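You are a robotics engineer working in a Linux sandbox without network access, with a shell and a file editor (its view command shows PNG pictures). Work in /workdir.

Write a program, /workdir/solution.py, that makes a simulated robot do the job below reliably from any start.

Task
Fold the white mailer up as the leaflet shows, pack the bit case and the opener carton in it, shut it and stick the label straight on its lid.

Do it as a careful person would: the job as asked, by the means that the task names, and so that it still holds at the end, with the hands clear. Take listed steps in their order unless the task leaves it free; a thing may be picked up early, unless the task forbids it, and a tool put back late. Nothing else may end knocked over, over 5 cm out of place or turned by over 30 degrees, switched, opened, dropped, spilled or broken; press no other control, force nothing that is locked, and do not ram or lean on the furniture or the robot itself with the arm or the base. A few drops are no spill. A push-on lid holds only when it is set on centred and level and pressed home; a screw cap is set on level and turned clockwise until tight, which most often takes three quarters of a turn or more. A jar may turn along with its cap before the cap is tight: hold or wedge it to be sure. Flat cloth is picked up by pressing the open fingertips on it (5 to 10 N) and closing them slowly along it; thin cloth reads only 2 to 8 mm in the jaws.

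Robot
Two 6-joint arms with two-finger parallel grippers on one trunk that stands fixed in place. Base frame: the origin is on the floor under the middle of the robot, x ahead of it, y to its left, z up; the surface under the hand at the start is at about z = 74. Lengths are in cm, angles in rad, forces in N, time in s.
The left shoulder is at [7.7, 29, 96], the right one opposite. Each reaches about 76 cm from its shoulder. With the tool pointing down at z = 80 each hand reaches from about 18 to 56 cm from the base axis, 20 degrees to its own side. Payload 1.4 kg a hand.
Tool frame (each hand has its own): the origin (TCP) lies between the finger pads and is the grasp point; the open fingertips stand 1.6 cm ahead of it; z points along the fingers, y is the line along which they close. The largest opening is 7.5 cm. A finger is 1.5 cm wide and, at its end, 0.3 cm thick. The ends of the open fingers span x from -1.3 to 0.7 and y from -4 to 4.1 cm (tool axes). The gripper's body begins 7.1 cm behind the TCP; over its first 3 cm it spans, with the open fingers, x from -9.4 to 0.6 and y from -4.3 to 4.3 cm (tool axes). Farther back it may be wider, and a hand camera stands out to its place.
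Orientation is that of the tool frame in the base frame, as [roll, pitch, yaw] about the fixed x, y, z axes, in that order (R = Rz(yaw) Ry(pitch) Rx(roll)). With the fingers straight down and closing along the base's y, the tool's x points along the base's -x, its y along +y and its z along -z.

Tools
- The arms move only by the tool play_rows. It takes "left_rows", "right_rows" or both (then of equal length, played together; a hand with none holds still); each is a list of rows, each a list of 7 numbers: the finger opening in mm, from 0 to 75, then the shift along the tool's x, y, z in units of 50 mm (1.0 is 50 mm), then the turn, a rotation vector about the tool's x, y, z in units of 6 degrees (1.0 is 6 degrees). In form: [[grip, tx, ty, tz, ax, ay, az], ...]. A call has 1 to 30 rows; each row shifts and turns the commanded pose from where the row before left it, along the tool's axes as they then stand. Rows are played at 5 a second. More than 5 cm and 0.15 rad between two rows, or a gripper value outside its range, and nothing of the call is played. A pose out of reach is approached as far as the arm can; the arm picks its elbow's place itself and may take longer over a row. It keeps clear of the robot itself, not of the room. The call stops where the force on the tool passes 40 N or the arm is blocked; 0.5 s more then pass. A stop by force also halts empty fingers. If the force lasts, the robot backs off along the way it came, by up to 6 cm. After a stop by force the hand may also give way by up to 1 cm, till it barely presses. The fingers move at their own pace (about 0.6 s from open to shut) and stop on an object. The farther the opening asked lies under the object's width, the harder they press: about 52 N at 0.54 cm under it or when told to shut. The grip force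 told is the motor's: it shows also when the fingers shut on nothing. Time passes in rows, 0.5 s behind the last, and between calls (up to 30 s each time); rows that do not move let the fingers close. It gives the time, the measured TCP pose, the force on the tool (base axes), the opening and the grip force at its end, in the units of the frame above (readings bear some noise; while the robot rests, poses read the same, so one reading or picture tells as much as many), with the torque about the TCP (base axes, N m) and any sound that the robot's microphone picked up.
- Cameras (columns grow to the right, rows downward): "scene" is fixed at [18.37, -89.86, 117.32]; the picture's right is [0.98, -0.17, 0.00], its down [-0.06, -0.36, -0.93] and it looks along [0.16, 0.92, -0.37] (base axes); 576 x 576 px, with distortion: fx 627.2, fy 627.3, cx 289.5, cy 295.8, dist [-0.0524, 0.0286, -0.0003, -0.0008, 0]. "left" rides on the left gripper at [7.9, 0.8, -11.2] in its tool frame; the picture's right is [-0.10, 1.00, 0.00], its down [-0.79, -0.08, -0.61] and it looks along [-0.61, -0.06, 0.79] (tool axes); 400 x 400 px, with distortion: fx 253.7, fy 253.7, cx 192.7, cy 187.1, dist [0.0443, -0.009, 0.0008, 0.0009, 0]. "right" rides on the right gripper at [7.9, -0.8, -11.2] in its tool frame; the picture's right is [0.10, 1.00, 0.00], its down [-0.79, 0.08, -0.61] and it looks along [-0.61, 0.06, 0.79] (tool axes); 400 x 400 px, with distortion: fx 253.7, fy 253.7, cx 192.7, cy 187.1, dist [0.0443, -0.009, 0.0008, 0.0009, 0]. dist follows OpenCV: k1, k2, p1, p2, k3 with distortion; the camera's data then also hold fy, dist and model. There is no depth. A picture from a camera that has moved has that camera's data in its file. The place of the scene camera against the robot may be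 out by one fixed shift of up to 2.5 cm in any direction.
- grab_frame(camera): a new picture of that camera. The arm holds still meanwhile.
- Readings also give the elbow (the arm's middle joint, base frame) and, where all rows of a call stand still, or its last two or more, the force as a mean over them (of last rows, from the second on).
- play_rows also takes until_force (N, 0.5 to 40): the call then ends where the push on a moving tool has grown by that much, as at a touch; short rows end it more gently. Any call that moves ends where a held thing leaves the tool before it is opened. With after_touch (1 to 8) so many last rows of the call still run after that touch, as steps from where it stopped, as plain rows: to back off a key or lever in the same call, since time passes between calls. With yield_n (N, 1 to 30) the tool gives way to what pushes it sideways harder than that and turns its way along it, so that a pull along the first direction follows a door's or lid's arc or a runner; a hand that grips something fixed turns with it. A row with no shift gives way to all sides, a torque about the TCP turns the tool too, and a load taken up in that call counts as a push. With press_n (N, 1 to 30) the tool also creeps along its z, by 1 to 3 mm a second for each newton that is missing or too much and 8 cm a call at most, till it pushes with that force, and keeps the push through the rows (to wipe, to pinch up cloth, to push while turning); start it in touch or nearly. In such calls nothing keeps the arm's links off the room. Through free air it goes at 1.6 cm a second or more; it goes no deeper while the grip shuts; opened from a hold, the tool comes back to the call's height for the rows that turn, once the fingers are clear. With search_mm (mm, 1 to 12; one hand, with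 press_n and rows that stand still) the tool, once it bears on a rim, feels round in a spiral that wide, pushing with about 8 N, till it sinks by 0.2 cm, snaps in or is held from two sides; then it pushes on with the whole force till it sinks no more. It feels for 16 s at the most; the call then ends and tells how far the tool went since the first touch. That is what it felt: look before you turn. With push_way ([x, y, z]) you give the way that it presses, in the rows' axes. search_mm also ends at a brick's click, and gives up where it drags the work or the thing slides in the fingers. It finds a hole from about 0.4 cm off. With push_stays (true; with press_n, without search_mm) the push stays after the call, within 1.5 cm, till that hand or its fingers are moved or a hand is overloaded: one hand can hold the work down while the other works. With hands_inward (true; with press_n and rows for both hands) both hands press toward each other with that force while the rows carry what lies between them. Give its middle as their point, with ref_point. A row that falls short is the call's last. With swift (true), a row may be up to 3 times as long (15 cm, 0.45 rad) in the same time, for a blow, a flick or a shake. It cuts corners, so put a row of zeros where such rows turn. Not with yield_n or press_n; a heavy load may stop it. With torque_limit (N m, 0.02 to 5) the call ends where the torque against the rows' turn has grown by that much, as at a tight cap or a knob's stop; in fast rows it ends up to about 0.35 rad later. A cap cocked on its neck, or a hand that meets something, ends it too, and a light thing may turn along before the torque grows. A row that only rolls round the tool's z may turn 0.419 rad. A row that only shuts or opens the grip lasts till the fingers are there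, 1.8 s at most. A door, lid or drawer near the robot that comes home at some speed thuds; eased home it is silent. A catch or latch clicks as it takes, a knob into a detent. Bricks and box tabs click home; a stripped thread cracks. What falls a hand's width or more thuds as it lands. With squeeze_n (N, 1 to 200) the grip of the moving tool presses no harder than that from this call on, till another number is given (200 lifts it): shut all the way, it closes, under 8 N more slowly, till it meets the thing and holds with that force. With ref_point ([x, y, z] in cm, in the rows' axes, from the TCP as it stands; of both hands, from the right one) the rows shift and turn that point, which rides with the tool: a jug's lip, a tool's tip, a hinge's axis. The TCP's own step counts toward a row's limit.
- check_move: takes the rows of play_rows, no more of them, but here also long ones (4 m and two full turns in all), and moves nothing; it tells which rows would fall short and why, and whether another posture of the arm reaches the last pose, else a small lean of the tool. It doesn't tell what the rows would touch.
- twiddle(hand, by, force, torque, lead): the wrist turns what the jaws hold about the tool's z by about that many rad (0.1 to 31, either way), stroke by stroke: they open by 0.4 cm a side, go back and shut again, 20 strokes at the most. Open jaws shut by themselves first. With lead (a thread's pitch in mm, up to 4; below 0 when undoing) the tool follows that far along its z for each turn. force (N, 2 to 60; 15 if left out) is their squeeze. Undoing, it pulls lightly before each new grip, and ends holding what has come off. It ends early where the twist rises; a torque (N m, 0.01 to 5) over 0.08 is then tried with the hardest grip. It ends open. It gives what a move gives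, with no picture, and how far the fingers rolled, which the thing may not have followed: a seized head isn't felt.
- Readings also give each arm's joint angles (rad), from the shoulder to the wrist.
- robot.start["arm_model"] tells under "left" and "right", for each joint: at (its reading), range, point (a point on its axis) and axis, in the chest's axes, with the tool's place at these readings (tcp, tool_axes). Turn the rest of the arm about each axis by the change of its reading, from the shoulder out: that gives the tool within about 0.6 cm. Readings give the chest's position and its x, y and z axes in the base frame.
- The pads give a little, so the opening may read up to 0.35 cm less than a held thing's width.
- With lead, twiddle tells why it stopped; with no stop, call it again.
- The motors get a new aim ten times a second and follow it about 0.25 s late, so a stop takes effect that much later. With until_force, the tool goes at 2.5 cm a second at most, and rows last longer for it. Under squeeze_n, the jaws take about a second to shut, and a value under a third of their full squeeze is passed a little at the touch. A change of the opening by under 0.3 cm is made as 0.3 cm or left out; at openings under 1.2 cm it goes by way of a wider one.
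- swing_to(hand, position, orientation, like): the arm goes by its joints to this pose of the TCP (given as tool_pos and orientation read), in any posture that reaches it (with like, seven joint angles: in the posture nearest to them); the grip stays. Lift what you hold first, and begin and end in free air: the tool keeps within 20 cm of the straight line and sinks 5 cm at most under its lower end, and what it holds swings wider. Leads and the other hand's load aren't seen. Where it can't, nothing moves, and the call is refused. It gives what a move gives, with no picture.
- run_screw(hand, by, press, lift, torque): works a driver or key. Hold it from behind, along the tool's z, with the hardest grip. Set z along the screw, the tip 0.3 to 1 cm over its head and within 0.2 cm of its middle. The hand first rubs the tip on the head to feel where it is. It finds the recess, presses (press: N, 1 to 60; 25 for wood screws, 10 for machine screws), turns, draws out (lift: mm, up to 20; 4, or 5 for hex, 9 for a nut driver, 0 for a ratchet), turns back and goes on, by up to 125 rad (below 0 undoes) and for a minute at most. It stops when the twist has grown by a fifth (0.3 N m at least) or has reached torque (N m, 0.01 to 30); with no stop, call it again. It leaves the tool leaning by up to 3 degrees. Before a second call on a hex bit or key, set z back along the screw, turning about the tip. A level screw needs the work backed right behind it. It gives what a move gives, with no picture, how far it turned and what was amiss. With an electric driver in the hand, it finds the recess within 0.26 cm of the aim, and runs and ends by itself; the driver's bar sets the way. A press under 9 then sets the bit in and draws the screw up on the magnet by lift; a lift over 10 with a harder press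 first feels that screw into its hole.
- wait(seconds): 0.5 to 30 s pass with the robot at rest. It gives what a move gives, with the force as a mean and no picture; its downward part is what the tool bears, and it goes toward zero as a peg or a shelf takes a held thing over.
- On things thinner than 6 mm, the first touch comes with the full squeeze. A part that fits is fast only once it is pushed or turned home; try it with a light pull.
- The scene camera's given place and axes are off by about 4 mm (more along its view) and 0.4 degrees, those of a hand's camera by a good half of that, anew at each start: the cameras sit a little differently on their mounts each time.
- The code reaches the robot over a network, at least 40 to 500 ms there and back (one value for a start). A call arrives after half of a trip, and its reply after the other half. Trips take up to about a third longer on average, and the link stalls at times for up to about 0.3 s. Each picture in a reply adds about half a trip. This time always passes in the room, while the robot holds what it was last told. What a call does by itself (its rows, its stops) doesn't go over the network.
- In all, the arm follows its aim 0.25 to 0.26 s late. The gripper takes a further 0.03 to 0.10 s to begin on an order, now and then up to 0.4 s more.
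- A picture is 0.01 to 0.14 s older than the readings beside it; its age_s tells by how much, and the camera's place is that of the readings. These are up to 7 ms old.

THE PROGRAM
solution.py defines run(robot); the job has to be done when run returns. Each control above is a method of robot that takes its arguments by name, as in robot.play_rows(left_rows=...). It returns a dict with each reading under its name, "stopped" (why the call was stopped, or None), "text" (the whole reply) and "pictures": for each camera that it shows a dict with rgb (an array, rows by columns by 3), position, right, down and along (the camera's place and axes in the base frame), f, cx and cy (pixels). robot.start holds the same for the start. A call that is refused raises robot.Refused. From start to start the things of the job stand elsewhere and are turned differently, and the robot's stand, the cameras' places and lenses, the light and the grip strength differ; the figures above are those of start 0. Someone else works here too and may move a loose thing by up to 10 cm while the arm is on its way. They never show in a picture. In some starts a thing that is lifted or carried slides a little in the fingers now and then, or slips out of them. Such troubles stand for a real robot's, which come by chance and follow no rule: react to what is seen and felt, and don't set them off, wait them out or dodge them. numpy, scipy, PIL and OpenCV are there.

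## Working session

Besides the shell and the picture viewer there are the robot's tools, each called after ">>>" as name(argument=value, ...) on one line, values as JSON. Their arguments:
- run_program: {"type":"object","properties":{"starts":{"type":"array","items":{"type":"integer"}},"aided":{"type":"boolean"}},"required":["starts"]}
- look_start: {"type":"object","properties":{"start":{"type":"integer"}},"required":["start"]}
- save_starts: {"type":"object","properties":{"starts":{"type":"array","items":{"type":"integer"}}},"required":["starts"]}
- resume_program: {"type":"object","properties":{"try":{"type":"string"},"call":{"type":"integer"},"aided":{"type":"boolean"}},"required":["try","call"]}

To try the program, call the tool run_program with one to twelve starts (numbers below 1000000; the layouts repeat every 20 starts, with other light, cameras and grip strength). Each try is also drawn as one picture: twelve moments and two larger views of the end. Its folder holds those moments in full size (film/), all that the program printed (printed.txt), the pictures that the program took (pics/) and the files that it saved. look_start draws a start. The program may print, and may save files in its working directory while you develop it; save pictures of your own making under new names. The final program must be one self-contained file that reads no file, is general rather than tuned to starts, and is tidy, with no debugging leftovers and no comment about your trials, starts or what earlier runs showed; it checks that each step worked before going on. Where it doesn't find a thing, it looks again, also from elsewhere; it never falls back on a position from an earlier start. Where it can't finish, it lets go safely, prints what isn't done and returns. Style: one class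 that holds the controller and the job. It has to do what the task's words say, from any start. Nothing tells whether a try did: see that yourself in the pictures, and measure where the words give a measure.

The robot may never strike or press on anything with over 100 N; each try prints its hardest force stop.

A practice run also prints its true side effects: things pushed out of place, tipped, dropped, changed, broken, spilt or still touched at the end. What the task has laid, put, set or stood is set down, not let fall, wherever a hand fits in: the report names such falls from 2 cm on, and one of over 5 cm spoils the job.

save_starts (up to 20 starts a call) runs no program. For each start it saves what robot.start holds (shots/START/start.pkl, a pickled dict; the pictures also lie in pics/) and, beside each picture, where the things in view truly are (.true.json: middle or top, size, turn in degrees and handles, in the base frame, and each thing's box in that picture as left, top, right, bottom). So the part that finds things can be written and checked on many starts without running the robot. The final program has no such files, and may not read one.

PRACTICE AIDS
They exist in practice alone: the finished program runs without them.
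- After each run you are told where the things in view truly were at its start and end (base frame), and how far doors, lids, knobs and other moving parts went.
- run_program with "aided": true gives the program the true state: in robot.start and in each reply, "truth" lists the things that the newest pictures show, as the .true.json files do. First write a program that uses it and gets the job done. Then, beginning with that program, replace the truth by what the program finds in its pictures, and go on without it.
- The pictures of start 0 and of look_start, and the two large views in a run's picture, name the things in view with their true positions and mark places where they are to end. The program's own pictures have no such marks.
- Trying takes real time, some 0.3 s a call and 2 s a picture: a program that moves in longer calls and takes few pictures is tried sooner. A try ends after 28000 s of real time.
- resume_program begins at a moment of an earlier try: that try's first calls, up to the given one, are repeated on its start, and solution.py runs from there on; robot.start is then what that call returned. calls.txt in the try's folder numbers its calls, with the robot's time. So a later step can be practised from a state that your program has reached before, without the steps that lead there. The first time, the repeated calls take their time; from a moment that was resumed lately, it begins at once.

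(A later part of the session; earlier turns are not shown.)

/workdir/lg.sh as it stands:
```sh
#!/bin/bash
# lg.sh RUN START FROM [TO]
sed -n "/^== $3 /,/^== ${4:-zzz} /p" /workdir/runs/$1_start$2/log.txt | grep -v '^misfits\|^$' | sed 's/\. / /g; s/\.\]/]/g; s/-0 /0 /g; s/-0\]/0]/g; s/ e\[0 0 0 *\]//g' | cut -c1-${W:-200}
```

```bash
cd /workdir && W=230 ./lg.sh 124 43 back front | head -90
```

```text
== back call 72
73 [97] look_flat:1092 L[-1.1 20.9 15 ] e[-0.1 -0.1 0 ] F[1 -1 -2] o7.5 R[-1 -20.8 14.9] e[0 0.2 -0.1] F[1 0 -3] o7.5 
FLAT [30.6 -0.1 -1.8] 
77 [102] lift_wing:1286 L[18.5 11.8 2 ] e[0 -0.2 0.3] F[-1 1 2] o4.51 
78 [104] lift_wing:1288 R[15.4 1.9 2.2] e[-0.1 -0.1 0.1] F[-4 -2 2] o0.0 
79 [106] lift_wing:1288 R[15.4 2 0.4] e[-0.1 0 0.2] F[-2 -1 3] o0.0 
80 [107] lift_wing:1288 R[15.3 1.8 -0.2] e[-0.2 -0.2 -0.5] F[-2 -3 21] o0.0 
81 [109] lift_wing:1289 L[18.4 12.1 0.3] e[-0.1 0.1 0.5] F[-4 0 16] o4.49 
82 [111] lift_wing:1291 L[18.3 10.9 0.3] e[-0.1 2.2 -0.1] F[-4 9 5] o4.53 
83 [115] lift_wing:1292 L[18.2 12.8 5.2] e[-0.3 0.1 -0.3] F[5 -1 -1] o4.51 | Lwing 16
84 [118] lift_wing:1294 R[13.5 2.2 5.5] e[0 0.2 -0.1] F[4 2 -2] o0.0 
85 [121] lift_wing:1296 L[-1 21 14.8] e[0 0 -0.2] F[3 0 1] o7.5 R[-1 -21 15.1] e[0 0 0.1] F[4 2 2] o7.45 
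88 LOOK lift_wing:1297 [30.6 0 -1.6] w0.01 472/513 ERR [0 -0.1 0.2] 
89 [127] raise_lid:1304 L[15.8 14.6 4.9] e[-0.2 -0.1 -0.1] F[-3 1 2] o7.5 
90 [129] raise_lid:1306 R[-3.6 -7.3 2.2] e[-0.1 -0.3 0 ] F[0 1 2] o4.97 
91 [131] raise_lid:1306 R[-3.5 -6.7 0.5] e[0 0.3 0.2] F[-3 -7 14] o4.95 | box[ 0.1  0.5 -0.1]
92 [132] raise_lid:1306 R[-3.6 -6.8 0.2] e[-0.1 0.2 -0.2] F[-1 -2 21] o4.97 
93 [135] raise_lid:1308 L[17.4 8.9 3.7] e[-0.1 0.1 -0.1] F[1 0 -1] o7.5 | Lwing 18
94 [139] raise_lid:1309 L[10.8 9.1 10.3] e[0.5 0.3 -0.5] F[1 2 -3] o7.5 | back 34 lid 8 Lwing 36 box[0.1 0.5 0.1]t1
95 [142] raise_lid:1310 | box[0.1 0.5 0.1]t1
96 [145] raise_lid:1311 L[17 5.7 4.7] e[-0.2 -0.1 0.2] F[-2 1 3] o7.5 | back 14 lid 1 Lwing 17
97 [149] raise_lid:1312 L[0.9 6.7 12.3] e[0.5 0.2 0.1] F[4 1 -1] o7.5 | back 91 lid 7
98 [151] raise_lid:1314 L[2.1 6.7 12.5] e[0.5 0.2 0.2] F[-2 1 -1] o5.01 
99 [152] raise_lid:1314 L[3.4 6.7 12.6] e[0.5 0.2 0.1] F[-3 0 0] o2.53 
100 [153] raise_lid:1314 L[4.4 6.6 12.7] e[0.3 0.1 0.1] F[-3 3 1] o0.21 | lid 5 Lwing 5
101 [154] raise_lid:1316 L[4.2 6.7 12.5] e[0.5 0.2 0 ] F[3 1 8] o0.21 | lid 7
102 [157] raise_lid:1317 R[-5.3 -12.9 7.9] e[0.2 0.1 -0.2] F[1 1 -1] o4.97 
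103 [159] drag_blank:1332 R[-1 -21 14.9] e[0 0 -0.1] F[1 0 -3] o7.45 
104 [161] drag_blank:1336 L[2.8 6.3 12.5] e[-0.8 -0.2 -0.1] F[-2 -2 4] o0.23 | back 75 lid 20 box[-4  -0.4 -1 ]t1
105 [163] drag_blank:1339 R[-0.7 -21.1 15 ] e[0.3 -0.1 0 ] F[-4 0 -1] o7.45 | box[0.4 1.3 2 ]t1
108 LOOK drag_blank:1340 [39.2 4 11.4] back76 lid19 Lwing3 w0.02 290/372 ERR [0.3 -0.1 0.4] 
109 [168] fold_back_wall:1360 L[-3.6 6.4 9.1] e[0.2 -0.1 0.4] F[-2 1 7] o0.23 | back 130 lid 9 box[-0.1 0  -0.4]
112 LOOK fold_back_wall:1362 [39.1 3.9 10.9] back131 lid7 Lwing8 w0.02 316/360 ERR [0 -0.1 -0.1] 
113 [172] fold_back_wall:1365 R[4.2 -2.4 6.7] e[-0.2 0.1 0.1] F[-3 0 1] o0.0 
114 [174] fold_back_wall:1366 R[1.2 -2.5 3.6] e[-0.5 0 -0.2] F[1 0 11] o0.0 | back 138 lid -1 Lbe -3 Rbe -3
115 [176] fold_back_wall:1367 L[-4.5 6.5 7.8] e[0.3 0 0.8] F[-15 12 14] o0.23 R[0.3 -2.7 2.1] e[-0.6 -0.2 -0.6] F[9 0 29] o0.0 | back 146 lid -8 Lbe -17 Rbe -17
116 [178] fold_back_wall:1369 | back 152 lid -16 Lbe -39 Rbe -39
117 [180] fold_back_wall:1370 L[-2.4 6.6 8.7] e[-0.3 0.1 -0.1] F[-2 -3 -1] o0.23 | back 158 lid -51 Lbe -61 Rbe -61 box[-0.3  0.2  0.1]
118 [185] fold_back_wall:1371 | back 160 lid -54 Lbe -69 Rbe -69 box[-0.5  0.3  0.1]
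119 [186] fold_back_wall:1372 L[-4.7 6.6 7.4] e[-0.7 0.1 -0.5] F[-3 5 5] o0.21 | back 162 lid -38 Lbe -76 Rbe -76
120 [188] fold_back_wall:1373 L[-2.5 6.7 9.3] e[-0.5 0.2 -0.6] F[-1 -2 0] o0.21 R[0.8 -2.9 3.2] e[-0.9 -0.4 -0.6] F[-6 -2 0] o0.0 | back 148 lid -34 Lbe -44 Rbe -44 box[-0.2  0.2 -0.6]
121 [191] fold_back_wall:1375 R[2 -14 13.9] e[0 0 -0.1] F[2 0 -1] o0.0 | Lbe -41 Rbe -41
122 [193] fold_back_wall:1376 L[6.6 6.6 12.2] e[-0.1 0.1 -0.1] F[-5 0 4] o0.21 | back 102 lid -31 box[ 0.3  0.2 -0.6]
123 [195] fold_back_wall:1377 L[6.6 6.6 12.3] e[-0.1 0.1 0 ] F[-1 0 0] o4.99 | back 94 Lwing 12
124 [196] fold_back_wall:1379 R[-0.8 -20.9 15.1] e[0.2 0.1 0.1] F[4 0 0] o7.5 | lid -29
127 LOOK fold_back_wall:1380 [39.4 3.9 10.3] w0.01 407/442 ERR [0.1 -0.2 0.1] 
== front call 127
```

```bash
cd /workdir && cat src/3_control.py
```

```text
# ---------------------------------------------------------------- the job

# Left-hand poses (point, yaw, pitch, roll) from which the flat blank is seen; the right hand mirrors them.
WIDE_STATIONS = [((11, 12, 13), 10, 10, 0), ((-4, 20, 16), 5, 0, -55), ((-4, 15, 17), -40, 40, 5),
                 ((4, 24, 15), -50, 55, 0), ((12, 16, 13), -105, 0, 10)]
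CLOSE_STATIONS = [((0, 12, 7), -100, 25, -20), ((14, 17, 10), -105, -10, 0), ((12, 9, 10), -110, 40, 5),
                  ((-8, 21, 20), -60, 40, 20), ((7, 10, 6), -30, 50, 15), ((6, 15, 9), 20, 65, -5),
                  ((7, 7, 10), 25, 45, -60), ((-10, 7, 11), 5, -10, -45)]
LOOKOUT = ((-1, 21, 15), -70, 25, 0)
OTHER_LOOKOUTS = ((-3, 20, 21), -55, 5, 0), ((2, 27, 19), -70, 20, 0)
PARKED = ((-3, 36, 18), -60, 30, 0)

# Where the mailer is put for the walls and the left side, for the right side, for the tuck flap and for the rest.
FIRST_PLACE, SECOND_PLACE, TUCK_PLACE, LAST_PLACE = vec(39, 3, 8), vec(38, 16.5, 0), vec(37, 3, 0), vec(39, 9, 7)

# Grip force for what is packed, in the order of packing, and where along the label the fingertips take it.
ITEMS = {'bit case': 20, 'opener carton': 10}
LABEL_GRIP = -2.5

WING_DOUBTS = {'left wing': (2, 15, 30)}
WINGS_DOUBTS = {'lid': range(-30, 46, 15), 'left wing': (10, 40, 65, 95), 'right wing': (10, 40, 65, 95)}
LID_DOUBTS = {'lid': range(10, 95, 12), 'tuck': (45, 60, 88)}


def side_doubts(hand):
    return {f'{hand} outer': (0, 16, 33, 50, 90), f'{hand} top': (0, 15, 38, 81), f'{hand} inner': (0, 30, 70, 98)}


class MailerJob:
    def __init__(self, robot):
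        self.robot = robot
        self.reading = robot.start
        self.errors = {LEFT: np.zeros(24), RIGHT: np.zeros(24), 'scene': np.zeros(6)}
        self.sightings, self.blank_frames = [], []
        self.wood_hues = {camera: [] for camera in self.errors}
        self.box, self.flat_place = ORIGIN.copy(), None
        self.folds = dict.fromkeys(PANELS, 0.0)
        self.items = {}
        self.carried = self.label_hold = None
        self.clicks = self.carton_offset = 0
        self.grips = {hand: 10 * self.opening(hand) for hand in HANDS}
        self.commanded, self.aims = {}, {}
        for hand in HANDS:
            self.rest(hand)

    # ------------------------------------------------------------ controller

    @staticmethod
    def expect(condition, complaint):
        if not condition:
            raise RuntimeError(complaint)

    def opening(self, hand):
        return self.reading[f'{hand}_opening']

    def read_pose(self, hand):
        return (vec(*self.reading[f'{hand}_tool_pos']),
                Rotation.from_euler('xyz', self.reading[f'{hand}_orientation']).as_matrix())

    def corrected(self, hand, tcp, axes):
        q = inverse(hand, tcp, axes)[0]
        return true_pose(hand, q, gravity_torques(hand, q), self.errors[hand])

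    def tip(self, hand, frame=None):
        """The way at which the hand is, in the given frame or the box frame."""
        frame = self.box if frame is None else frame
        tcp, axes = self.corrected(hand, *self.read_pose(hand))
        return to_frame(frame, tcp + axes @ TIP), rot_z(-frame[2]) @ axes

    def aim(self, hand, frame=None):
        """The way to which the hand was last sent, without its force."""
        frame = self.box if frame is None else frame
        return to_frame(frame, self.aims[hand][0]), rot_z(-frame[2]) @ self.aims[hand][1]

    def rest(self, hand):
        """Take the place where the hand is as the start of its next move."""
        self.commanded[hand] = self.read_pose(hand)
        self.aims[hand] = way_to_base(ORIGIN, self.tip(hand, ORIGIN))

    def command_for(self, hand, tip, axes, force):
        """The pose to ask for so that the soft, misreading arm stands at the tip pose and exerts the force."""
        goal = tip - axes @ TIP
        tcp, turn = goal, axes
        for _ in range(3):
            got = self.corrected(hand, tcp, turn)
            tcp, turn = tcp + goal - got[0], axes @ got[1].T @ turn
        if not force.any():
            return tcp, turn
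        q = inverse(hand, tcp, turn)[0]
        _, _, points, directions = forward(hand, q)
        torques = np.cross(directions, tcp + turn @ TIP - points) @ force / 100
        return forward(hand, q + torques / JOINT_STIFFNESS)[:2]

    def slack(self, hand, ways, frame):
        """How much room (rad) the joints have at these ways; less near the trunk or far aside, where a wall may be."""
        poses = [self.command_for(hand, *way_to_base(frame, way)) for way in ways]
        aside = max(abs(tcp - axes @ WRIST_TO_TCP)[1] for tcp, axes in poses)
        return min(0.25, *(min(inverse(hand, *pose)[1], trunk_gap(*pose) / 12) for pose in poses)) - max(aside - 41, 0) / 100

    def rows_to(self, poses):
        """Rows for each hand that lead from its commanded pose to the given one."""
        gaps = np.array([gap(self.commanded[hand], pose) for hand, pose in poses.items()])
        count = int((gaps / (4.9, 0.147)).max()) + 1
        rows = {hand: [] for hand in poses}
        for hand, pose in poses.items():
            first = last = self.commanded[hand]
            for i in range(count):
                now = blend(first, pose, (i + 1) / count)
                shift, turn = (now[0] - last[0]) @ last[1], rotation_vector(last[1].T @ now[1])
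                rows[hand].append(np.r_[self.grips[hand], shift / 5, np.degrees(turn) / 6].tolist())
                last = now
            self.commanded[hand] = pose
        return rows

    def play(self, path, **options):
        """Play a list of {hand: pose}. Returns why it stopped early, or None; a stop relaxes both arms."""
        parts = [self.rows_to(poses) for poses in path]
        rows = {hand: [row for part in parts for row in part[hand]] for hand in path[0]}
        for first in range(0, max(map(len, rows.values())), 30):
            self.reading = self.robot.play_rows(
                **{f'{hand}_rows': rows[hand][first:first + 30] for hand in rows}, **options)
            self.clicks += str(self.reading.get('heard')).count('click')
            stop = self.reading['stopped'] or ('out of reach' if 'out of reach' in self.reading['text'] else None)
            if self.reading['stopped']:
                self.commanded = {hand: self.read_pose(hand) for hand in HANDS}
            if stop:
                for hand in rows:
                    self.rest(hand)
                return str(stop)
        return None

    def move(self, routes, grip=None, step=2.5, free=False, frame=None, loaded=False, **options):
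        """Take the hands through their ways together; a shorter route waits at its end.

        After a move through free air, part of the lag that is left is made up in the next move.
        A loaded move ends where the held thing leaves the hand.
        """
        frame = self.box if frame is None else frame
        path = []
        for leg in range(max(map(len, routes.values()))):
            goals = {hand: way_to_base(frame, ways[min(leg, len(ways) - 1)]) for hand, ways in routes.items()}
            count = 1
            for hand, goal in goals.items():
                distance, turn = gap(self.aims[hand], goal)
                load = np.linalg.norm(goal[2] - self.aims[hand][2])
                count = max(count, *np.ceil([distance / step, (turn + 0.012 * load) / 0.12, load / 5]).astype(int))
            path += [{hand: self.command_for(hand, *blend(self.aims[hand], goal, (i + 1) / count))
                      for hand, goal in goals.items()} for i in range(count)]
            self.aims.update(goals)
        if grip is not None:
            self.grips.update(dict.fromkeys(routes, float(np.clip(grip, 0, 75))))
        stop = self.play(path, **options)
        while stop and ('held thing' in stop or (free and stop == 'out of reach')):
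            if loaded:
                return self.wait(0.5)
            behind = [sum(gap(self.commanded[hand], poses[hand])[0] for hand in routes) for poses in path]
            path = path[np.argmin(behind) + 1:]
            stop = path and self.play(path, **options)
        self.expect(not stop, f'a move was stopped ({stop})')
        self.aims.update(goals)
        if free:
            for hand in routes:
                self.commanded[hand] = blend(self.commanded[hand], self.read_pose(hand), 0.6)

    def go(self, hand, *ways, **options):
        self.move({hand: ways}, **options)

    def both(self, route, **options):
        self.move({hand: route(hand) for hand in HANDS}, **options)

    def swing(self, hand, way, frame=None):
        """Ways from the hand's aim to the given way that are straight in joint space and do not dip."""
        frame = self.box if frame is None else frame
        ends = self.aims[hand], way_to_base(frame, way)
        q = [inverse(hand, end[0] - end[1] @ TIP, end[1])[0] for end in ends]
        ways = []
        for part in (0.25, 0.5, 0.75):
            tcp, axes = forward(hand, q[0] + part * (q[1] - q[0]))[:2]
            tip = tcp + axes @ TIP
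            tip[2] = max(tip[2], min(ends[0][0][2], ends[1][0][2]))
            ways.append((to_frame(frame, tip), rot_z(-frame[2]) @ axes))
        return ways + [way]

    def fly(self, hand, *ways, frame=None, **options):
        """A free move to the first way by the joints, and on through the others."""
        self.go(hand, *self.swing(hand, ways[0], frame), *ways[1:], frame=frame, **{'step': 4, 'free': True, **options})

    def set_grip(self, grip, *hands, **options):
        self.grips.update(dict.fromkeys(hands, float(np.clip(grip, 0, 75))))
        self.play([{hand: self.commanded[hand] for hand in hands}], **options)

    def holds(self, hand, least=0.12, most=0.45):
        return self.grips[hand] == 0 and least <= self.opening(hand) <= most

    def pinch(self, hand, what, least=0.12, most=0.45, **options):
        self.set_grip(0, hand, **options)
        self.expect(self.holds(hand, least, most), f'the {hand} hand missed {what}')

    def press(self, hand, ways, force, **options):
        """Come down on the last of the ways, feel the height there and bear on it."""
        *approach, way = ways
        self.go(hand, *approach, shifted(way, z=1.5), free=True, **options)
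        self.go(hand, shifted(way, z=-0.4), step=0.7)
        felt = shifted(way, z=self.tip(hand)[0][2] - way[0][2])
        self.go(hand, pushing(felt, force))
        missing = force - self.reading[f'{hand}_contact_force'][2]
        if missing > 6:
            self.go(hand, pushing(felt, force + min(missing, 12) - 3))

    def back_out(self, hand):
        """Open a pinch, draw the fingers back along themselves and raise them over the walls."""
        point, axes = self.tip(hand)
        self.go(hand, (point, axes))
        if 0.1 < self.opening(hand) < 5:
            self.set_grip(10 * self.opening(hand) + 25, hand, squeeze_n=200)
        if point[2] < 15 or abs(point[1]) < 15:
            point = point - 7 * axes[:, 2]
            self.go(hand, (point, axes), (np.maximum(point, (-np.inf, -np.inf, 15)), axes), free=True)

    def wait(self, seconds):
        self.reading = self.robot.wait(seconds=seconds)

    # ------------------------------------------------------------ seeing

    def develop(self, camera, picture):
        """The shot for a picture taken at the present readings."""
        left, _, right = np.linalg.svd(np.c_[picture['right'], picture['down'], picture['along']])
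        mount = {'camera': camera, 'eye': vec(*picture['position']), 'axes': left @ right}
        if camera in HANDS:
            tcp, axes = self.read_pose(camera)
            q = inverse(camera, tcp, axes)[0]
            mount.update(eye=(mount['eye'] - tcp) @ axes, axes=axes.T @ mount['axes'],
                         joints=q, torques=gravity_torques(camera, q))
        shot = {'fy': picture['f'], 'dist': np.zeros(5), **picture, 'mount': mount}
        shot['eye'], shot['axes'] = camera_pose(mount, self.errors[camera])
        hue, shot['green'], shot['light'] = shades(picture['rgb'])
        hues, wood = self.wood_hues[camera], wood_hue(shot, hue)
        if wood is not None and len(hues) < 9:
            hues.append(wood)
        shot['hue'] = hue - (np.median(hues) if hues else -0.4)
        table = (np.abs(shot['hue']) < 0.12) & (shot['light'] > np.log(35))
        for shade, usual in (('green', -0.2), ('light', np.log(110))):
            shot[shade] -= np.median(shot[shade][table]) if table.sum() > 500 else usual
        return shot

    def shoot(self, camera):
        return self.develop(camera, self.robot.grab_frame(camera=camera)['pictures'][camera])

    def withdraw(self, *hands, to=LOOKOUT):
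        """Open the hands and take them to where their cameras overlook the mailer."""
        self.move({hand: self.swing(hand, sided(hand, *to)) for hand in hands}, grip=75, step=4, free=True)

    def shoot_past_fingers(self, camera):
        """A shot in which the camera's own fingers are blacked out."""
        shot = self.shoot(camera)
        if camera in HANDS:
            tips = TIP + np.outer((-0.5, 0.5), self.opening(camera) * EY)
            first, last = np.sort(project({**shot, **shot['mount']}, tips)[:, 0]).astype(int)
            shot['light'][262:] = shot['light'][140:, :first + 8] = shot['light'][140:, last - 8:] = -5
        return shot

    def look(self, doubts=None):
        """Bring the box frame and the folds up to date; if the view is poor, the idle hands look from elsewhere."""
        idle = [hand for hand in HANDS if self.grips[hand] == 75]
        for station in (None, *OTHER_LOOKOUTS):
            if station and idle:
                self.withdraw(*idle, to=station)
            prior = dict(self.folds, x=self.box[0], y=self.box[1], yaw=self.box[2])
            shots = [self.shoot_past_fingers(camera) for camera in self.errors]
            state = fit_mailer(shots, prior, doubts or {})
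            if state:
                self.box, self.folds = frame_of(state), {name: state[name] for name in PANELS}
                self.carton_offset = carton_offset(shots, self.box)
                return
        self.expect(False, 'the mailer is not seen clearly')

    def look_flat(self):
        """Find the flat blank again near where it was."""
        self.withdraw(*HANDS)
        shots = [self.shoot(camera) for camera in self.errors]
        frame, area = match_blank(shots, self.box, 16, 24)
        if area > 800:
            self.box = frame
        else:
            self.find_blank()
            shots = [self.shoot(camera) for camera in self.errors]
        state = flat_state(self.box)
        self.box = frame_of(fit_edges(shots, state, state, {'x': 2, 'y': 2, 'yaw': 4}, (0.15, 0.005), (8, 5, 3, 2))[0])

    def find_blank(self):
        """Search the whole table for the flat blank, if need be from several places."""
        for stand in (None, ((26, 22, 22), -25, 5, 0), ((30, 34, 18), -60, 20, 0), ((34, 12, 24), 0, -5, 0)):
            if stand:
                self.both(lambda hand: self.swing(hand, sided(hand, *stand), ORIGIN),
                          grip=75, step=4, free=True, frame=ORIGIN)
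            shots = [self.shoot(camera) for camera in self.errors]
            frame, area = match_blank(shots, vec(35, -5, 0), 28, 60)
            if area > 800:
                self.box = frame
                return
        self.expect(False, 'the flat mailer was not found')

    def survey(self, stations):
        """Look at the flat blank from the stations and calibrate arms and cameras on it."""
        index = len(self.blank_frames)
        frame = vec(np.clip(self.box[0], 32, 36), np.clip(self.box[1], -8, 8), 0)
        shots = []
        for number, station in enumerate(stations):
            self.both(lambda hand: self.swing(hand, sided(hand, *station), frame),
                      grip=75, step=4, free=True, frame=frame)
            shots += [self.shoot(camera) for camera in (self.errors if number == 1 else HANDS)]
        errors, frames = self.errors, self.blank_frames + [self.box]
        for _ in range(2):
            sightings = []
            for shot in shots:
                shot['eye'], shot['axes'] = camera_pose(shot['mount'], errors[shot['mount']['camera']])
                seen = locate_camera(shot, frames[-1])
                if seen:
                    sightings.append((shot['mount'], index, seen))
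            errors, frames, misfits = calibrate(self.sightings + sightings, errors, frames)
        for hand in HANDS:
            good = sum(mount['camera'] == hand and misfit < 7
                       for (mount, *_), misfit in zip(sightings, misfits[len(self.sightings):]))
            self.expect(good >= 0.7 * len(stations), 'the pictures of the flat mailer do not agree')
        self.sightings += sightings
        self.errors, self.blank_frames, self.box = errors, list(frames), frames[-1].copy()
        for hand in HANDS:
            self.aims[hand] = way_to_base(ORIGIN, self.tip(hand, ORIGIN))

    def overlook(self, hand, point, distance):
        """The way, in the base frame, from which the hand's camera best looks down on the point."""
        def way(yaw, pitch):
            axes = tool(yaw, pitch)
            return point - axes @ (3.5 - 0.3 * distance, 0, distance), axes

        def merit(choice):
            return self.slack(hand, [way(*choice)], ORIGIN) - abs(choice[1] + 15) / 400 - abs(choice[0]) / 3000

        return way(*max(itertools.product(range(-60, 61, 20), range(-15, 46, 10)), key=merit))

    def find(self, hand, name, near=None):
        """Look for a thing on the hand's side of the table, and again from close above till it is seen whole."""
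        height = LABEL_HEIGHT if name == 'label' else 0
        places = [vec(x, SIDE[hand] * y, height) for x, y in ((42, 34), (34, 24), (52, 26), (48, 44), (32, 42))]
        for place in ([] if near is None else [vec(*near[:2], height)]) + places:
            distance = 12 if near is not None and (place[:2] == near[:2]).all() else 22 - height
            for aside in (0, 0, 0, -4, 4):
                self.fly(hand, self.overlook(hand, place + (0, aside, 0), distance), grip=75, frame=ORIGIN)
                seen = spot(self.shoot_past_fingers(hand) if height else self.shoot(hand), name, height)
                if not seen or seen[1] > 9 or SIDE[hand] * seen[0][1] < 0:
                    break
                if seen[1] < 1 and np.linalg.norm(seen[0][:2] - place[:2]) < 4 and distance == 12:
                    return seen[0]
                place, distance = vec(*seen[0][:2], height), 12
        self.expect(False, f'the {name} was not found')
```

```bash
cd /workdir && W=250 ./lg.sh 124 43 front left | head -60; echo; echo ---- 46; W=250 ./lg.sh 124 46 front left | head -40; echo ---- 47;  W=250 ./lg.sh 124 47 front left | head -20
```

```text
== front call 127
128 [198] take_lid:1327 L[7 6.6 12.3] e[0 0.1 0 ] F[-7 -1 -1] o4.99 | box[-0.1  0.2 0 ]
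129 [200] take_lid:1328 L[7 6.6 12.2] e[0 0.1 0 ] F[3 0 2] o0.23 | lid -24 Lwing 6 box[-0.3  0.2 -0.5]
130 [203] raise_front_wall:1398 R[-9.8 -5.4 6.4] F[0 0 3] o7.5  !! out of reach right hand out of reach, approached as far as the arm can: row 12 (row 12: the arm would meet the robot's body; short by 0.8 cm an
131 [204] raise_front_wall:1398 R[-9.8 -5.4 6.4] F[0 0 2] o7.5  !! out of reach right hand out of reach, approached as far as the arm can: row 1 (row 1: the arm would meet the robot's body; short by 3.1 cm and 
132 [205] raise_front_wall:1399 L[7 6.5 18.7] e[0 0 -0.4] F[-1 0 -3] o0.21 | back 81 lid -26 box[ 0.2  0.1 -0.4]t15
133 [206] raise_front_wall:1400 R[-9.9 -5.4 6.2] F[-1 -2 2] o7.5 | box[ 0.2  0.1 -0.4]t15 !! out of reach right hand out of reach, approached as far as the arm can: row 1 (row 1: the arm would meet the robot's body; short by 2.8 cm and 
!!!! FAIL fold the front wall a move was stopped (out of reach) ['fold_front_wall:1416', 'raise_front_wall:1400']
135 [208] back_out:1026 L[7 6.5 18.6] e[0 0 -0.1] F[3 -2 1] o0.21 | box[ 0.2  0.1 -0.3]t15
136 [209] back_out:1028 L[7 6.5 18.6] e[0 0 -0.1] F[1 0 0] o2.71 | back 91 lid -24 Lwing 12 box[-1.7  0.4  5.5]
137 [210] back_out:1031 L[8.1 10.5 22.2] F[0 0 -2] o2.71  !! out of reach left hand out of reach, approached as far as the arm can: row 3 (row 3: joint 4 at its end (1 is at the shoulder); short by 1.3 cm
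138 [211] back_out:1031 L[8.2 10.6 22.4] F[-3 0 -2] o2.71  !! out of reach left hand out of reach, approached as far as the arm can: row 1 (row 1: joint 4 at its end (1 is at the shoulder); short by 1.3 cm
139 [212] back_out:1031 L[8.3 10.7 22.4] F[5 -1 0] o2.71  !! out of reach left hand out of reach, approached as far as the arm can: row 1 (row 1: joint 4 at its end (1 is at the shoulder); short by 1.3 cm
140 [213] back_out:1026 R[-9.8 -5.5 6.2] e[0 -0.1 0 ] F[1 1 -1] o7.5 
141 [214] back_out:1031 R[-14.2 -8.5 15 ] e[0 -0.1 0 ] F[1 0 -2] o7.5 
142 [217] review:1891 L[-1 20.9 15.1] e[0 -0.1 0.1] F[3 0 0] o7.47 R[-0.8 -21.1 15 ] e[0.2 -0.1 0 ] F[-4 0 -1] o7.5 
145 LOOK review:1892 [37.8 3.9 16.2] back91 lid-23 w0.02 445/515 ERR [0 0 0] 
146 [221] take_lid:1326 L[7.1 17.7 14.6] e[0 0.2 0.2] F[-5 -1 0] o7.47 | box[0  0 0]
147 [223] take_lid:1327 L[7 6.4 12.6] e[-0.1 -0.1 0.2] F[-2 0 1] o7.47 
148 [224] take_lid:1328 L[7 6.4 12.6] e[-0.1 -0.1 0.2] F[1 -1 1] o0.23 | back 94 lid -22 Lwing 5
149 [228] raise_front_wall:1398 R[-9.9 -5.7 6.9] F[0 -1 3] o7.5  !! out of reach right hand out of reach, approached as far as the arm can: row 12 (row 12: the arm would meet the robot's body; short by 1.4 cm an
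150 [229] raise_front_wall:1398 R[-9.9 -5.7 6.8] F[0 0 2] o7.5  !! out of reach right hand out of reach, approached as far as the arm can: row 1 (row 1: the arm would meet the robot's body; short by 1.4 cm and 
151 [230] raise_front_wall:1398 R[-9.9 -5.7 6.8] F[1 0 2] o7.5  !! out of reach right hand out of reach, approached as far as the arm can: row 1 (row 1: the arm would meet the robot's body; short by 3.6 cm and 
152 [231] raise_front_wall:1399 L[7.1 6.4 19.1] e[0 -0.1 -0.1] F[-1 0 -3] o0.23 | back 81 lid -25 box[ 0.9  0.2 -0.9]t17
153 [232] raise_front_wall:1400 R[-9.9 -5.7 6.8] F[1 -1 2] o7.5 | box[ 0.9  0.2 -0.7]t18 !! out of reach right hand out of reach, approached as far as the arm can: row 1 (row 1: the arm would meet the robot's body; short by 3.5 cm and 
!!!! FAIL fold the front wall a move was stopped (out of reach) ['fold_front_wall:1416', 'raise_front_wall:1400']
155 [233] back_out:1026 L[7.1 6.4 19.1] F[2 0 0] o0.23 | box[ 0.9  0.2 -0.7]t18
156 [235] back_out:1028 L[7.1 6.4 19.1] F[-1 1 -2] o2.71 | back 93 lid -24 Lwing 12 box[-1.1  0.8  6.8]
157 [236] back_out:1031 L[8.6 11.5 23.8] e[0.1 0.1 0 ] F[-4 -2 -2] o2.71 
158 [237] back_out:1026 R[-9.9 -5.6 6.9] e[0 0.1 0.1] F[0 -1 -2] o7.5 
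159 [239] back_out:1031 R[-13.9 -8.8 15 ] e[0.1 0 0 ] F[-1 -1 -2] o7.5 
160 [241] review:1891 L[-1.1 20.8 15 ] e[-0.1 -0.2 0 ] F[3 1 0] o7.5 R[-0.9 -21.1 15.4] e[0.1 -0.1 0.4] F[-5 2 -2] o7.5 
163 LOOK review:1892 [36.6 4.3 23.2] w0.02 463/524 ERR [0.1 0 0.2] 
164 [244] take_lid:1326 L[6.8 17.7 14.4] e[0.2 0.2 0 ] F[-4 -1 0] o7.5 | box[0   0.1 -0.2]
165 [247] take_lid:1327 L[6.5 6.5 12.6] e[-0.2 0 0.2] F[-3 2 -1] o7.5 
166 [248] take_lid:1328 L[6.6 6.5 12.5] e[-0.1 0 0.1] F[-5 2 -1] o0.23 | back 96 lid -22 Lwing 5 box[-0.1  0.2 -1.4]
167 [251] raise_front_wall:1398 R[-9.8 -5.6 6.9] F[0 -1 3] o7.5  !! out of reach right hand out of reach, approached as far as the arm can: row 12 (row 12: the arm would meet the robot's body; short by 1.5 cm an
168 [252] raise_front_wall:1398 R[-9.8 -5.6 6.9] F[1 0 2] o7.5  !! out of reach right hand out of reach, approached as far as the arm can: row 1 (row 1: the arm would meet the robot's body; short by 1.4 cm and 
169 [253] raise_front_wall:1398 R[-9.8 -5.6 6.9] F[1 0 2] o7.5  !! out of reach right hand out of reach, approached as far as the arm can: row 1 (row 1: the arm would meet the robot's body; short by 3.5 cm and 
170 [255] raise_front_wall:1399 L[6.6 6.5 19.1] e[-0.1 0 -0.2] F[0 0 -2] o0.23 | back 81 lid -25 box[ 0.5  0.3 -1.4]t18
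171 [256] raise_front_wall:1400 R[-9.9 -5.6 6.9] F[-1 -1 2] o7.5 | box[ 0.5  0.3 -1.4]t19 !! out of reach right hand out of reach, approached as far as the arm can: row 1 (row 1: the arm would meet the robot's body; short by 3.7 cm and 
!!!! FAIL fold the front wall a move was stopped (out of reach) ['fold_front_wall:1416', 'raise_front_wall:1400']
173 [257] back_out:1026 L[6.4 6.6 19 ] e[-0.2 0.1 -0.1] F[3 -1 0] o0.23 | box[ 0.4  0.4 -1.4]t18
174 [258] back_out:1028 L[6.5 6.6 19 ] e[-0.1 0.1 -0.1] F[2 -1 0] o2.71 | back 93 Lwing 12 box[-1.9  0.8  6.1]
175 [260] back_out:1031 L[8 11.6 23.7] e[0.1 0.1 -0.1] F[-1 1 -2] o2.71 
176 [261] back_out:1026 R[-9.9 -5.6 6.9] F[0 -1 1] o7.5 
177 [262] back_out:1031 R[-13.9 -8.7 14.9] e[0 0 -0.1] F[1 0 -2] o7.5 
178 [265] review:1891 L[-1.1 20.9 15.2] e[-0.1 -0.1 0.2] F[4 1 2] o7.5 R[-1 -21 15] F[-5 1 -1] o7.5 
181 LOOK review:1892 [34.6 4.3 29.4] w0.02 454/502 ERR [0.1 0 0.1] 
182 [268] take_lid:1326 L[6.8 17.6 14.3] e[0.1 0.1 -0.2] F[-2 0 1] o7.5 | box[0   0.1 -0.1]
183 [271] take_lid:1327 L[6.5 6.5 12.6] e[-0.2 0 0.2] F[-2 1 0] o7.5 
184 [272] take_lid:1328 L[6.6 6.4 12.5] e[-0.1 -0.1 0.1] F[-2 0 0] o0.23 | back 96 lid -22 Lwing 5 box[ 0.1  0.1 -1.3]
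185 [275] raise_front_wall:1398 R[-9.6 -5.9 7.3] F[1 0 3] o7.5  !! out of reach right hand out of reach, approached as far as the arm can: row 12 (row 12: the arm would meet the robot's body; short by 1.7 cm an
186 [276] raise_front_wall:1398 R[-9.6 -5.9 7.3] F[1 0 2] o7.5  !! out of reach right hand out of reach, approached as far as the arm can: row 1 (row 1: the arm would meet the robot's body; short by 1.9 cm and 
187 [277] raise_front_wall:1398 R[-9.7 -5.9 7.1] F[0 -1 1] o7.5  !! out of reach right hand out of reach, approached as far as the arm can: row 1 (row 1: the arm would meet the robot's body; short by 3.9 cm and 
188 [279] raise_front_wall:1399 L[6.7 6.4 19.3] e[0 -0.1 0 ] F[0 0 -3] o0.21 | back 81 lid -25 box[ 0.8  0.2 -0.9]t19
189 [280] raise_front_wall:1400 R[-9.7 -5.9 7.1] F[-1 -2 2] o7.5 | box[ 0.8  0.2 -0.7]t19 !! out of reach right hand out of reach, approached as far as the arm can: row 1 (row 1: the arm would meet the robot's body; short by 3.9 cm and 
!!!! FAIL fold the front wall a move was stopped (out of reach) ['fold_front_wall:1416', 'raise_front_wall:1400']
191 [281] back_out:1026 L[6.6 6.2 19.3] e[-0.1 -0.1 0 ] F[1 1 -3] o0.21 | box[ 0.9  0.1 -0.9]t19
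192 [282] back_out:1028 L[6.7 6.2 19.4] e[0 -0.2 0.1] F[-2 1 1] o2.71 | back 93 lid -24 Lwing 12 box[-1.6  0.5  7.5]

---- 46
== front call 137
138 [201] take_lid:1327 L[7.3 6.6 12.2] e[0.1 0.1 -0.1] F[-7 0 0] o5.0 | box[ 0   0.1 -0.1]
139 [202] take_lid:1328 L[7.1 6.5 12.3] e[-0.1 0 0 ] F[5 -1 3] o0.2 | lid -23 Lwing 5
140 [206] raise_front_wall:1398 R[-9.9 -5.2 3.6] e[-0.1 -0.2 0 ] F[0 0 3] o7.48 
141 [207] raise_front_wall:1399 L[8.6 6.2 17.2] F[-10 0 -3] o0.2 | back 83 lid -26 box[ 3.6 -0.5 -0.1]t17 !! out of reach left hand out of reach, approached as far as the arm can: row 4 (row 4: joint 4 at its end (1 is at the shoulder); short by 0.6 
!!!! FAIL fold the front wall a move was stopped (out of reach) ['fold_front_wall:1416', 'raise_front_wall:1399']
143 [208] back_out:1026 L[8.7 6.2 17.3] e[0.1 0 0 ] F[-9 1 -2] o0.2 | box[ 3.7 -0.5 -0.1]t17
144 [209] back_out:1028 L[8.2 6.3 17.2] e[-0.4 0.1 0 ] F[-3 0 -2] o2.72 | back 91 Lwing 12 box[0.4 0.2 7.5]
145 [210] back_out:1031 L[8.5 6.4 17.5] F[-7 -1 -3] o2.72  !! out of reach left hand out of reach, approached as far as the arm can: row 1 (row 1: joint 4 at its end (1 is at the shoulder); short by 2.1 cm
146 [211] back_out:1031 L[8.2 6.7 17.5] F[9 -2 0] o2.72  !! out of reach left hand out of reach, approached as far as the arm can: row 1 (row 1: joint 4 at its end (1 is at the shoulder); short by 2.6 cm
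147 [212] back_out:1031 L[8.5 6.7 17.8] F[-8 0 -2] o2.72  !! out of reach left hand out of reach, approached as far as the arm can: row 1 (row 1: joint 4 at its end (1 is at the shoulder); short by 3.3 cm
148 [213] back_out:1031 L[8.7 6.7 17.7] F[6 -1 0] o2.72  !! out of reach left hand out of reach, approached as far as the arm can: row 1 (row 1: joint 4 at its end (1 is at the shoulder); short by 3.0 cm
149 [214] back_out:1026 R[-9.9 -5.3 3.6] e[0 -0.1 0 ] F[0 0 -2] o7.48 
150 [215] back_out:1031 R[-11 -5.8 4.7] F[2 1 -4] o7.48  !! out of reach right hand out of reach, approached as far as the arm can: row 1 (row 1: the arm would meet the robot's body; short by 0.6 cm and 
151 [216] back_out:1031 R[-11 -5.8 4.7] F[2 1 -3] o7.48  !! out of reach right hand out of reach, approached as far as the arm can: row 1 (row 1: the arm would meet the robot's body; short by 3.0 cm and 
152 [217] back_out:1031 R[-11 -5.8 4.7] F[2 0 -3] o7.48  !! out of reach right hand out of reach, approached as far as the arm can: row 1 (row 1: the arm would meet the robot's body; short by 2.6 cm and 
153 [218] back_out:1031 R[-11 -5.8 4.7] F[0 2 -3] o7.48  !! out of reach right hand out of reach, approached as far as the arm can: row 1 (row 1: the arm would meet the robot's body; short by 3.5 cm and 
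154 [218] back_out:1031 R[-11 -5.9 4.7] F[1 1 -4] o7.48  !! out of reach right hand out of reach, approached as far as the arm can: row 1 (row 1: the arm would meet the robot's body; short by 4.4 cm and 
155 [219] back_out:1031 R[-11 -5.9 4.7] F[1 0 -2] o7.48  !! out of reach right hand out of reach, approached as far as the arm can: row 1 (row 1: the arm would meet the robot's body; short by 3.9 cm and 
156 [220] review:1891 L[8.9 7 18.1] F[-6 -1 -3] o7.51 R[-11 -5.9 5 ] F[0 1 -1] o7.48  !! out of reach left hand out of reach, approached as far as the arm can: row 1 (row 1: joint 4 at its end (1 is at the shoulder); short by 2.1 cm right hand out of
157 [221] review:1891 L[8.3 8.2 18.4] F[3 -1 -2] o7.51 R[-10.6 -7.5 8.3] F[-1 0 -4] o7.48  !! out of reach left hand out of reach, approached as far as the arm can: row 1 (row 1: joint 4 at its end (1 is at the shoulder); short by 1.4 cm
158 [223] review:1891 L[-1.7 21.2 15.5] e[-10 13 -2.9] F[5 0 0] o7.51 R[-1 -20.9 15.1] e[9.7 -13.4 6.8] F[-4 -1 -1] o7.48 
161 LOOK review:1892 [41.1 3.4 7.7] w0.06 348/400 ERR [0 0 0.1] 
162 [227] take_lid:1326 L[6.9 17.8 14.6] e[-0.2 0.3 0.2] F[-5 0 -2] o7.51 | box[ 0   0  -0.1]
163 [230] take_lid:1327 L[7 6.7 12.4] e[0 0.2 0.1] F[-5 1 0] o7.51 
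164 [231] take_lid:1328 L[7.1 6.6 12.4] e[0 0.1 0 ] F[-4 2 0] o0.2 | back 94 lid -22 Lwing 5
165 [234] raise_front_wall:1398 R[-9.9 -5 3.9] e[-0.1 0 0.3] F[0 -1 3] o7.48 
166 [236] raise_front_wall:1399 L[7.2 6.7 19 ] e[0.1 0.2 -0.1] F[-4 -1 -2] o0.2 | back 81 lid -26 box[ 0.9  0.1 -0.7]t17
167 [237] raise_front_wall:1400 R[-6.7 -5 3.7] e[0 0 0.1] F[-2 -3 1] o7.48 | box[ 1   0.1 -0.7]t17
168 [239] raise_front_wall:1401 L[7.3 6.6 13.4] e[0.3 0.1 0.2] F[1 0 1] o0.2 | back 102 lid -28 box[ 1.4  0  -0.3]t2
169 [240] raise_front_wall:1403 R[-7.1 -5.1 3 ] e[-0.1 -0.1 -0.2] F[1 0 2] o5.0 | back 106 box[ 1.5  0  -0.3]t4
170 [242] raise_front_wall:1403 R[-7.6 -5 2.6] e[-0.2 0 -0.2] F[0 -1 2] o2.52 | back 109 box[ 1.4  0  -0.1]t7
171 [243] raise_front_wall:1403 R[-7.3 -4.6 3.1] e[0.5 0.4 0.7] F[1 0 3] o0.27 | front 41 back 98 lid -25 box[ 1.2  0.6 -0.1]t1
172 [245] raise_front_wall:1405 L[7.1 6.6 12.8] e[0 0.1 0.1] F[0 0 0] o4.45 | front 38 back 94 Lwing 12 box[ 1.2  0.6 -0.1]t2
173 [247] raise_front_wall:1406 R[-4.6 -4.7 3.8] e[0.8 0.3 0.4] F[-4 -3 20] o0.27 | front 86 back 92
174 [249] raise_front_wall:1407 L[7 15.2 15.2] e[0 -0.3 -0.1] F[3 -1 -1] o4.45 
175 [251] raise_front_wall:1409 L[-1.1 21.2 15.1] e[-0.1 0.2 0.1] F[4 0 0] o7.48 
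178 LOOK raise_front_wall:1411 [42.2 4.2 8 ] w0.02 244/276 ERR [0.1 0 -0.1] 
179 [255] fold_front_wall:1418 L[2.6 5.7 3.2] e[0 0.2 0 ] F[-4 2 3] o0.0 | box[-0.1  0   0.1]
180 [256] fold_front_wall:1419 L[2.7 5.5 2.3] e[0.1 0 0.1] F[0 0 2] o0.0 
---- 47
== front call 168
169 [261] take_lid:1327 L[7.1 6.6 12.3] e[0.1 0.1 0 ] F[-6 1 -1] o4.96 | box[ 0   0.2 -0.2]
170 [262] take_lid:1328 L[7 6.6 12.2] e[-0.1 0.1 -0.2] F[3 -2 1] o0.22 | back 95 lid -24 Lwing 5
171 [266] raise_front_wall:1398 R[-10 -4.9 3.3] e[-0.2 0.1 -0.3] F[-1 -1 3] o7.5 
172 [268] raise_front_wall:1399 L[7.1 6.6 18.8] e[0 0.1 -0.4] F[0 0 -2] o0.22 | back 81 lid -26 box[ 0.7  0.1 -0.3]t16
173 [269] raise_front_wall:1400 R[-6.8 -5.1 3.6] e[-0.1 -0.1 0.1] F[-3 -1 1] o7.5 | lid -27 box[ 1   0.1 0 ]t17
174 [271] raise_front_wall:1401 L[7.4 6.5 13.1] e[0.3 0 0 ] F[2 0 1] o0.22 | back 103 box[1.5 0.1 0 ]t2
175 [272] raise_front_wall:1403 R[-7.1 -5.2 3.1] e[-0.1 -0.2 -0.1] F[1 0 3] o5.01 | back 106 box[1.7 0.1 0 ]t5
176 [274] raise_front_wall:1403 R[-7.6 -5.2 2.6] e[-0.2 -0.2 -0.2] F[-1 -1 0] o2.52 | back 109 box[1.7 0.1 0 ]t7
177 [275] raise_front_wall:1403 R[-7.3 -4.8 3.2] e[0.5 0.2 0.7] F[1 0 3] o0.25 | front 40 back 98 lid -24 box[1.2 0.7 0.5]t2
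178 [277] raise_front_wall:1405 L[7.2 6.6 12.4] e[0.2 0.1 -0.2] F[-3 1 -1] o4.48 | back 93 Lwing 11 Router 2 box[1.2 0.7 0.5]t2
179 [280] raise_front_wall:1406 R[-4.7 -5.1 3.9] e[0.7 -0.1 0.5] F[-2 -3 21] o0.25 | front 86 box[1.1 0.4 0.4]
180 [281] raise_front_wall:1407 L[7.1 15.2 15.1] e[0 -0.3 -0.2] F[-4 0 -1] o4.48 
181 [284] raise_front_wall:1409 L[-1.1 21.1 15 ] e[-0.1 0.1 0 ] F[4 -1 2] o7.5 
184 LOOK raise_front_wall:1411 [41.2 3.5 9.6] Rbe-38 w0.03 278/331 ERR [0.1 0.2 0.4] 
185 [288] fold_front_wall:1418 L[2.4 5.9 3 ] e[-0.2 0.4 -0.2] F[-3 2 2] o0.0 | box[-0.1 -0.1 -0.4]
186 [289] fold_front_wall:1419 L[2.5 5.6 2.1] e[-0.1 0.1 0 ] F[-2 2 3] o0.0 
187 [290] fold_front_wall:1419 L[2.8 5.4 0.5] e[0.2 -0.1 0.2] F[-3 3 6] o0.0 | back 87
188 [292] fold_front_wall:1419 L[2.4 5.7 0.1] e[-0.2 0.2 -0.4] F[-3 2 25] o0.0 
189 [293] fold_front_wall:1421 R[-5.8 -5.3 4.1] e[-0.2 -0.3 0.2] F[-7 -6 3] o0.25 
```

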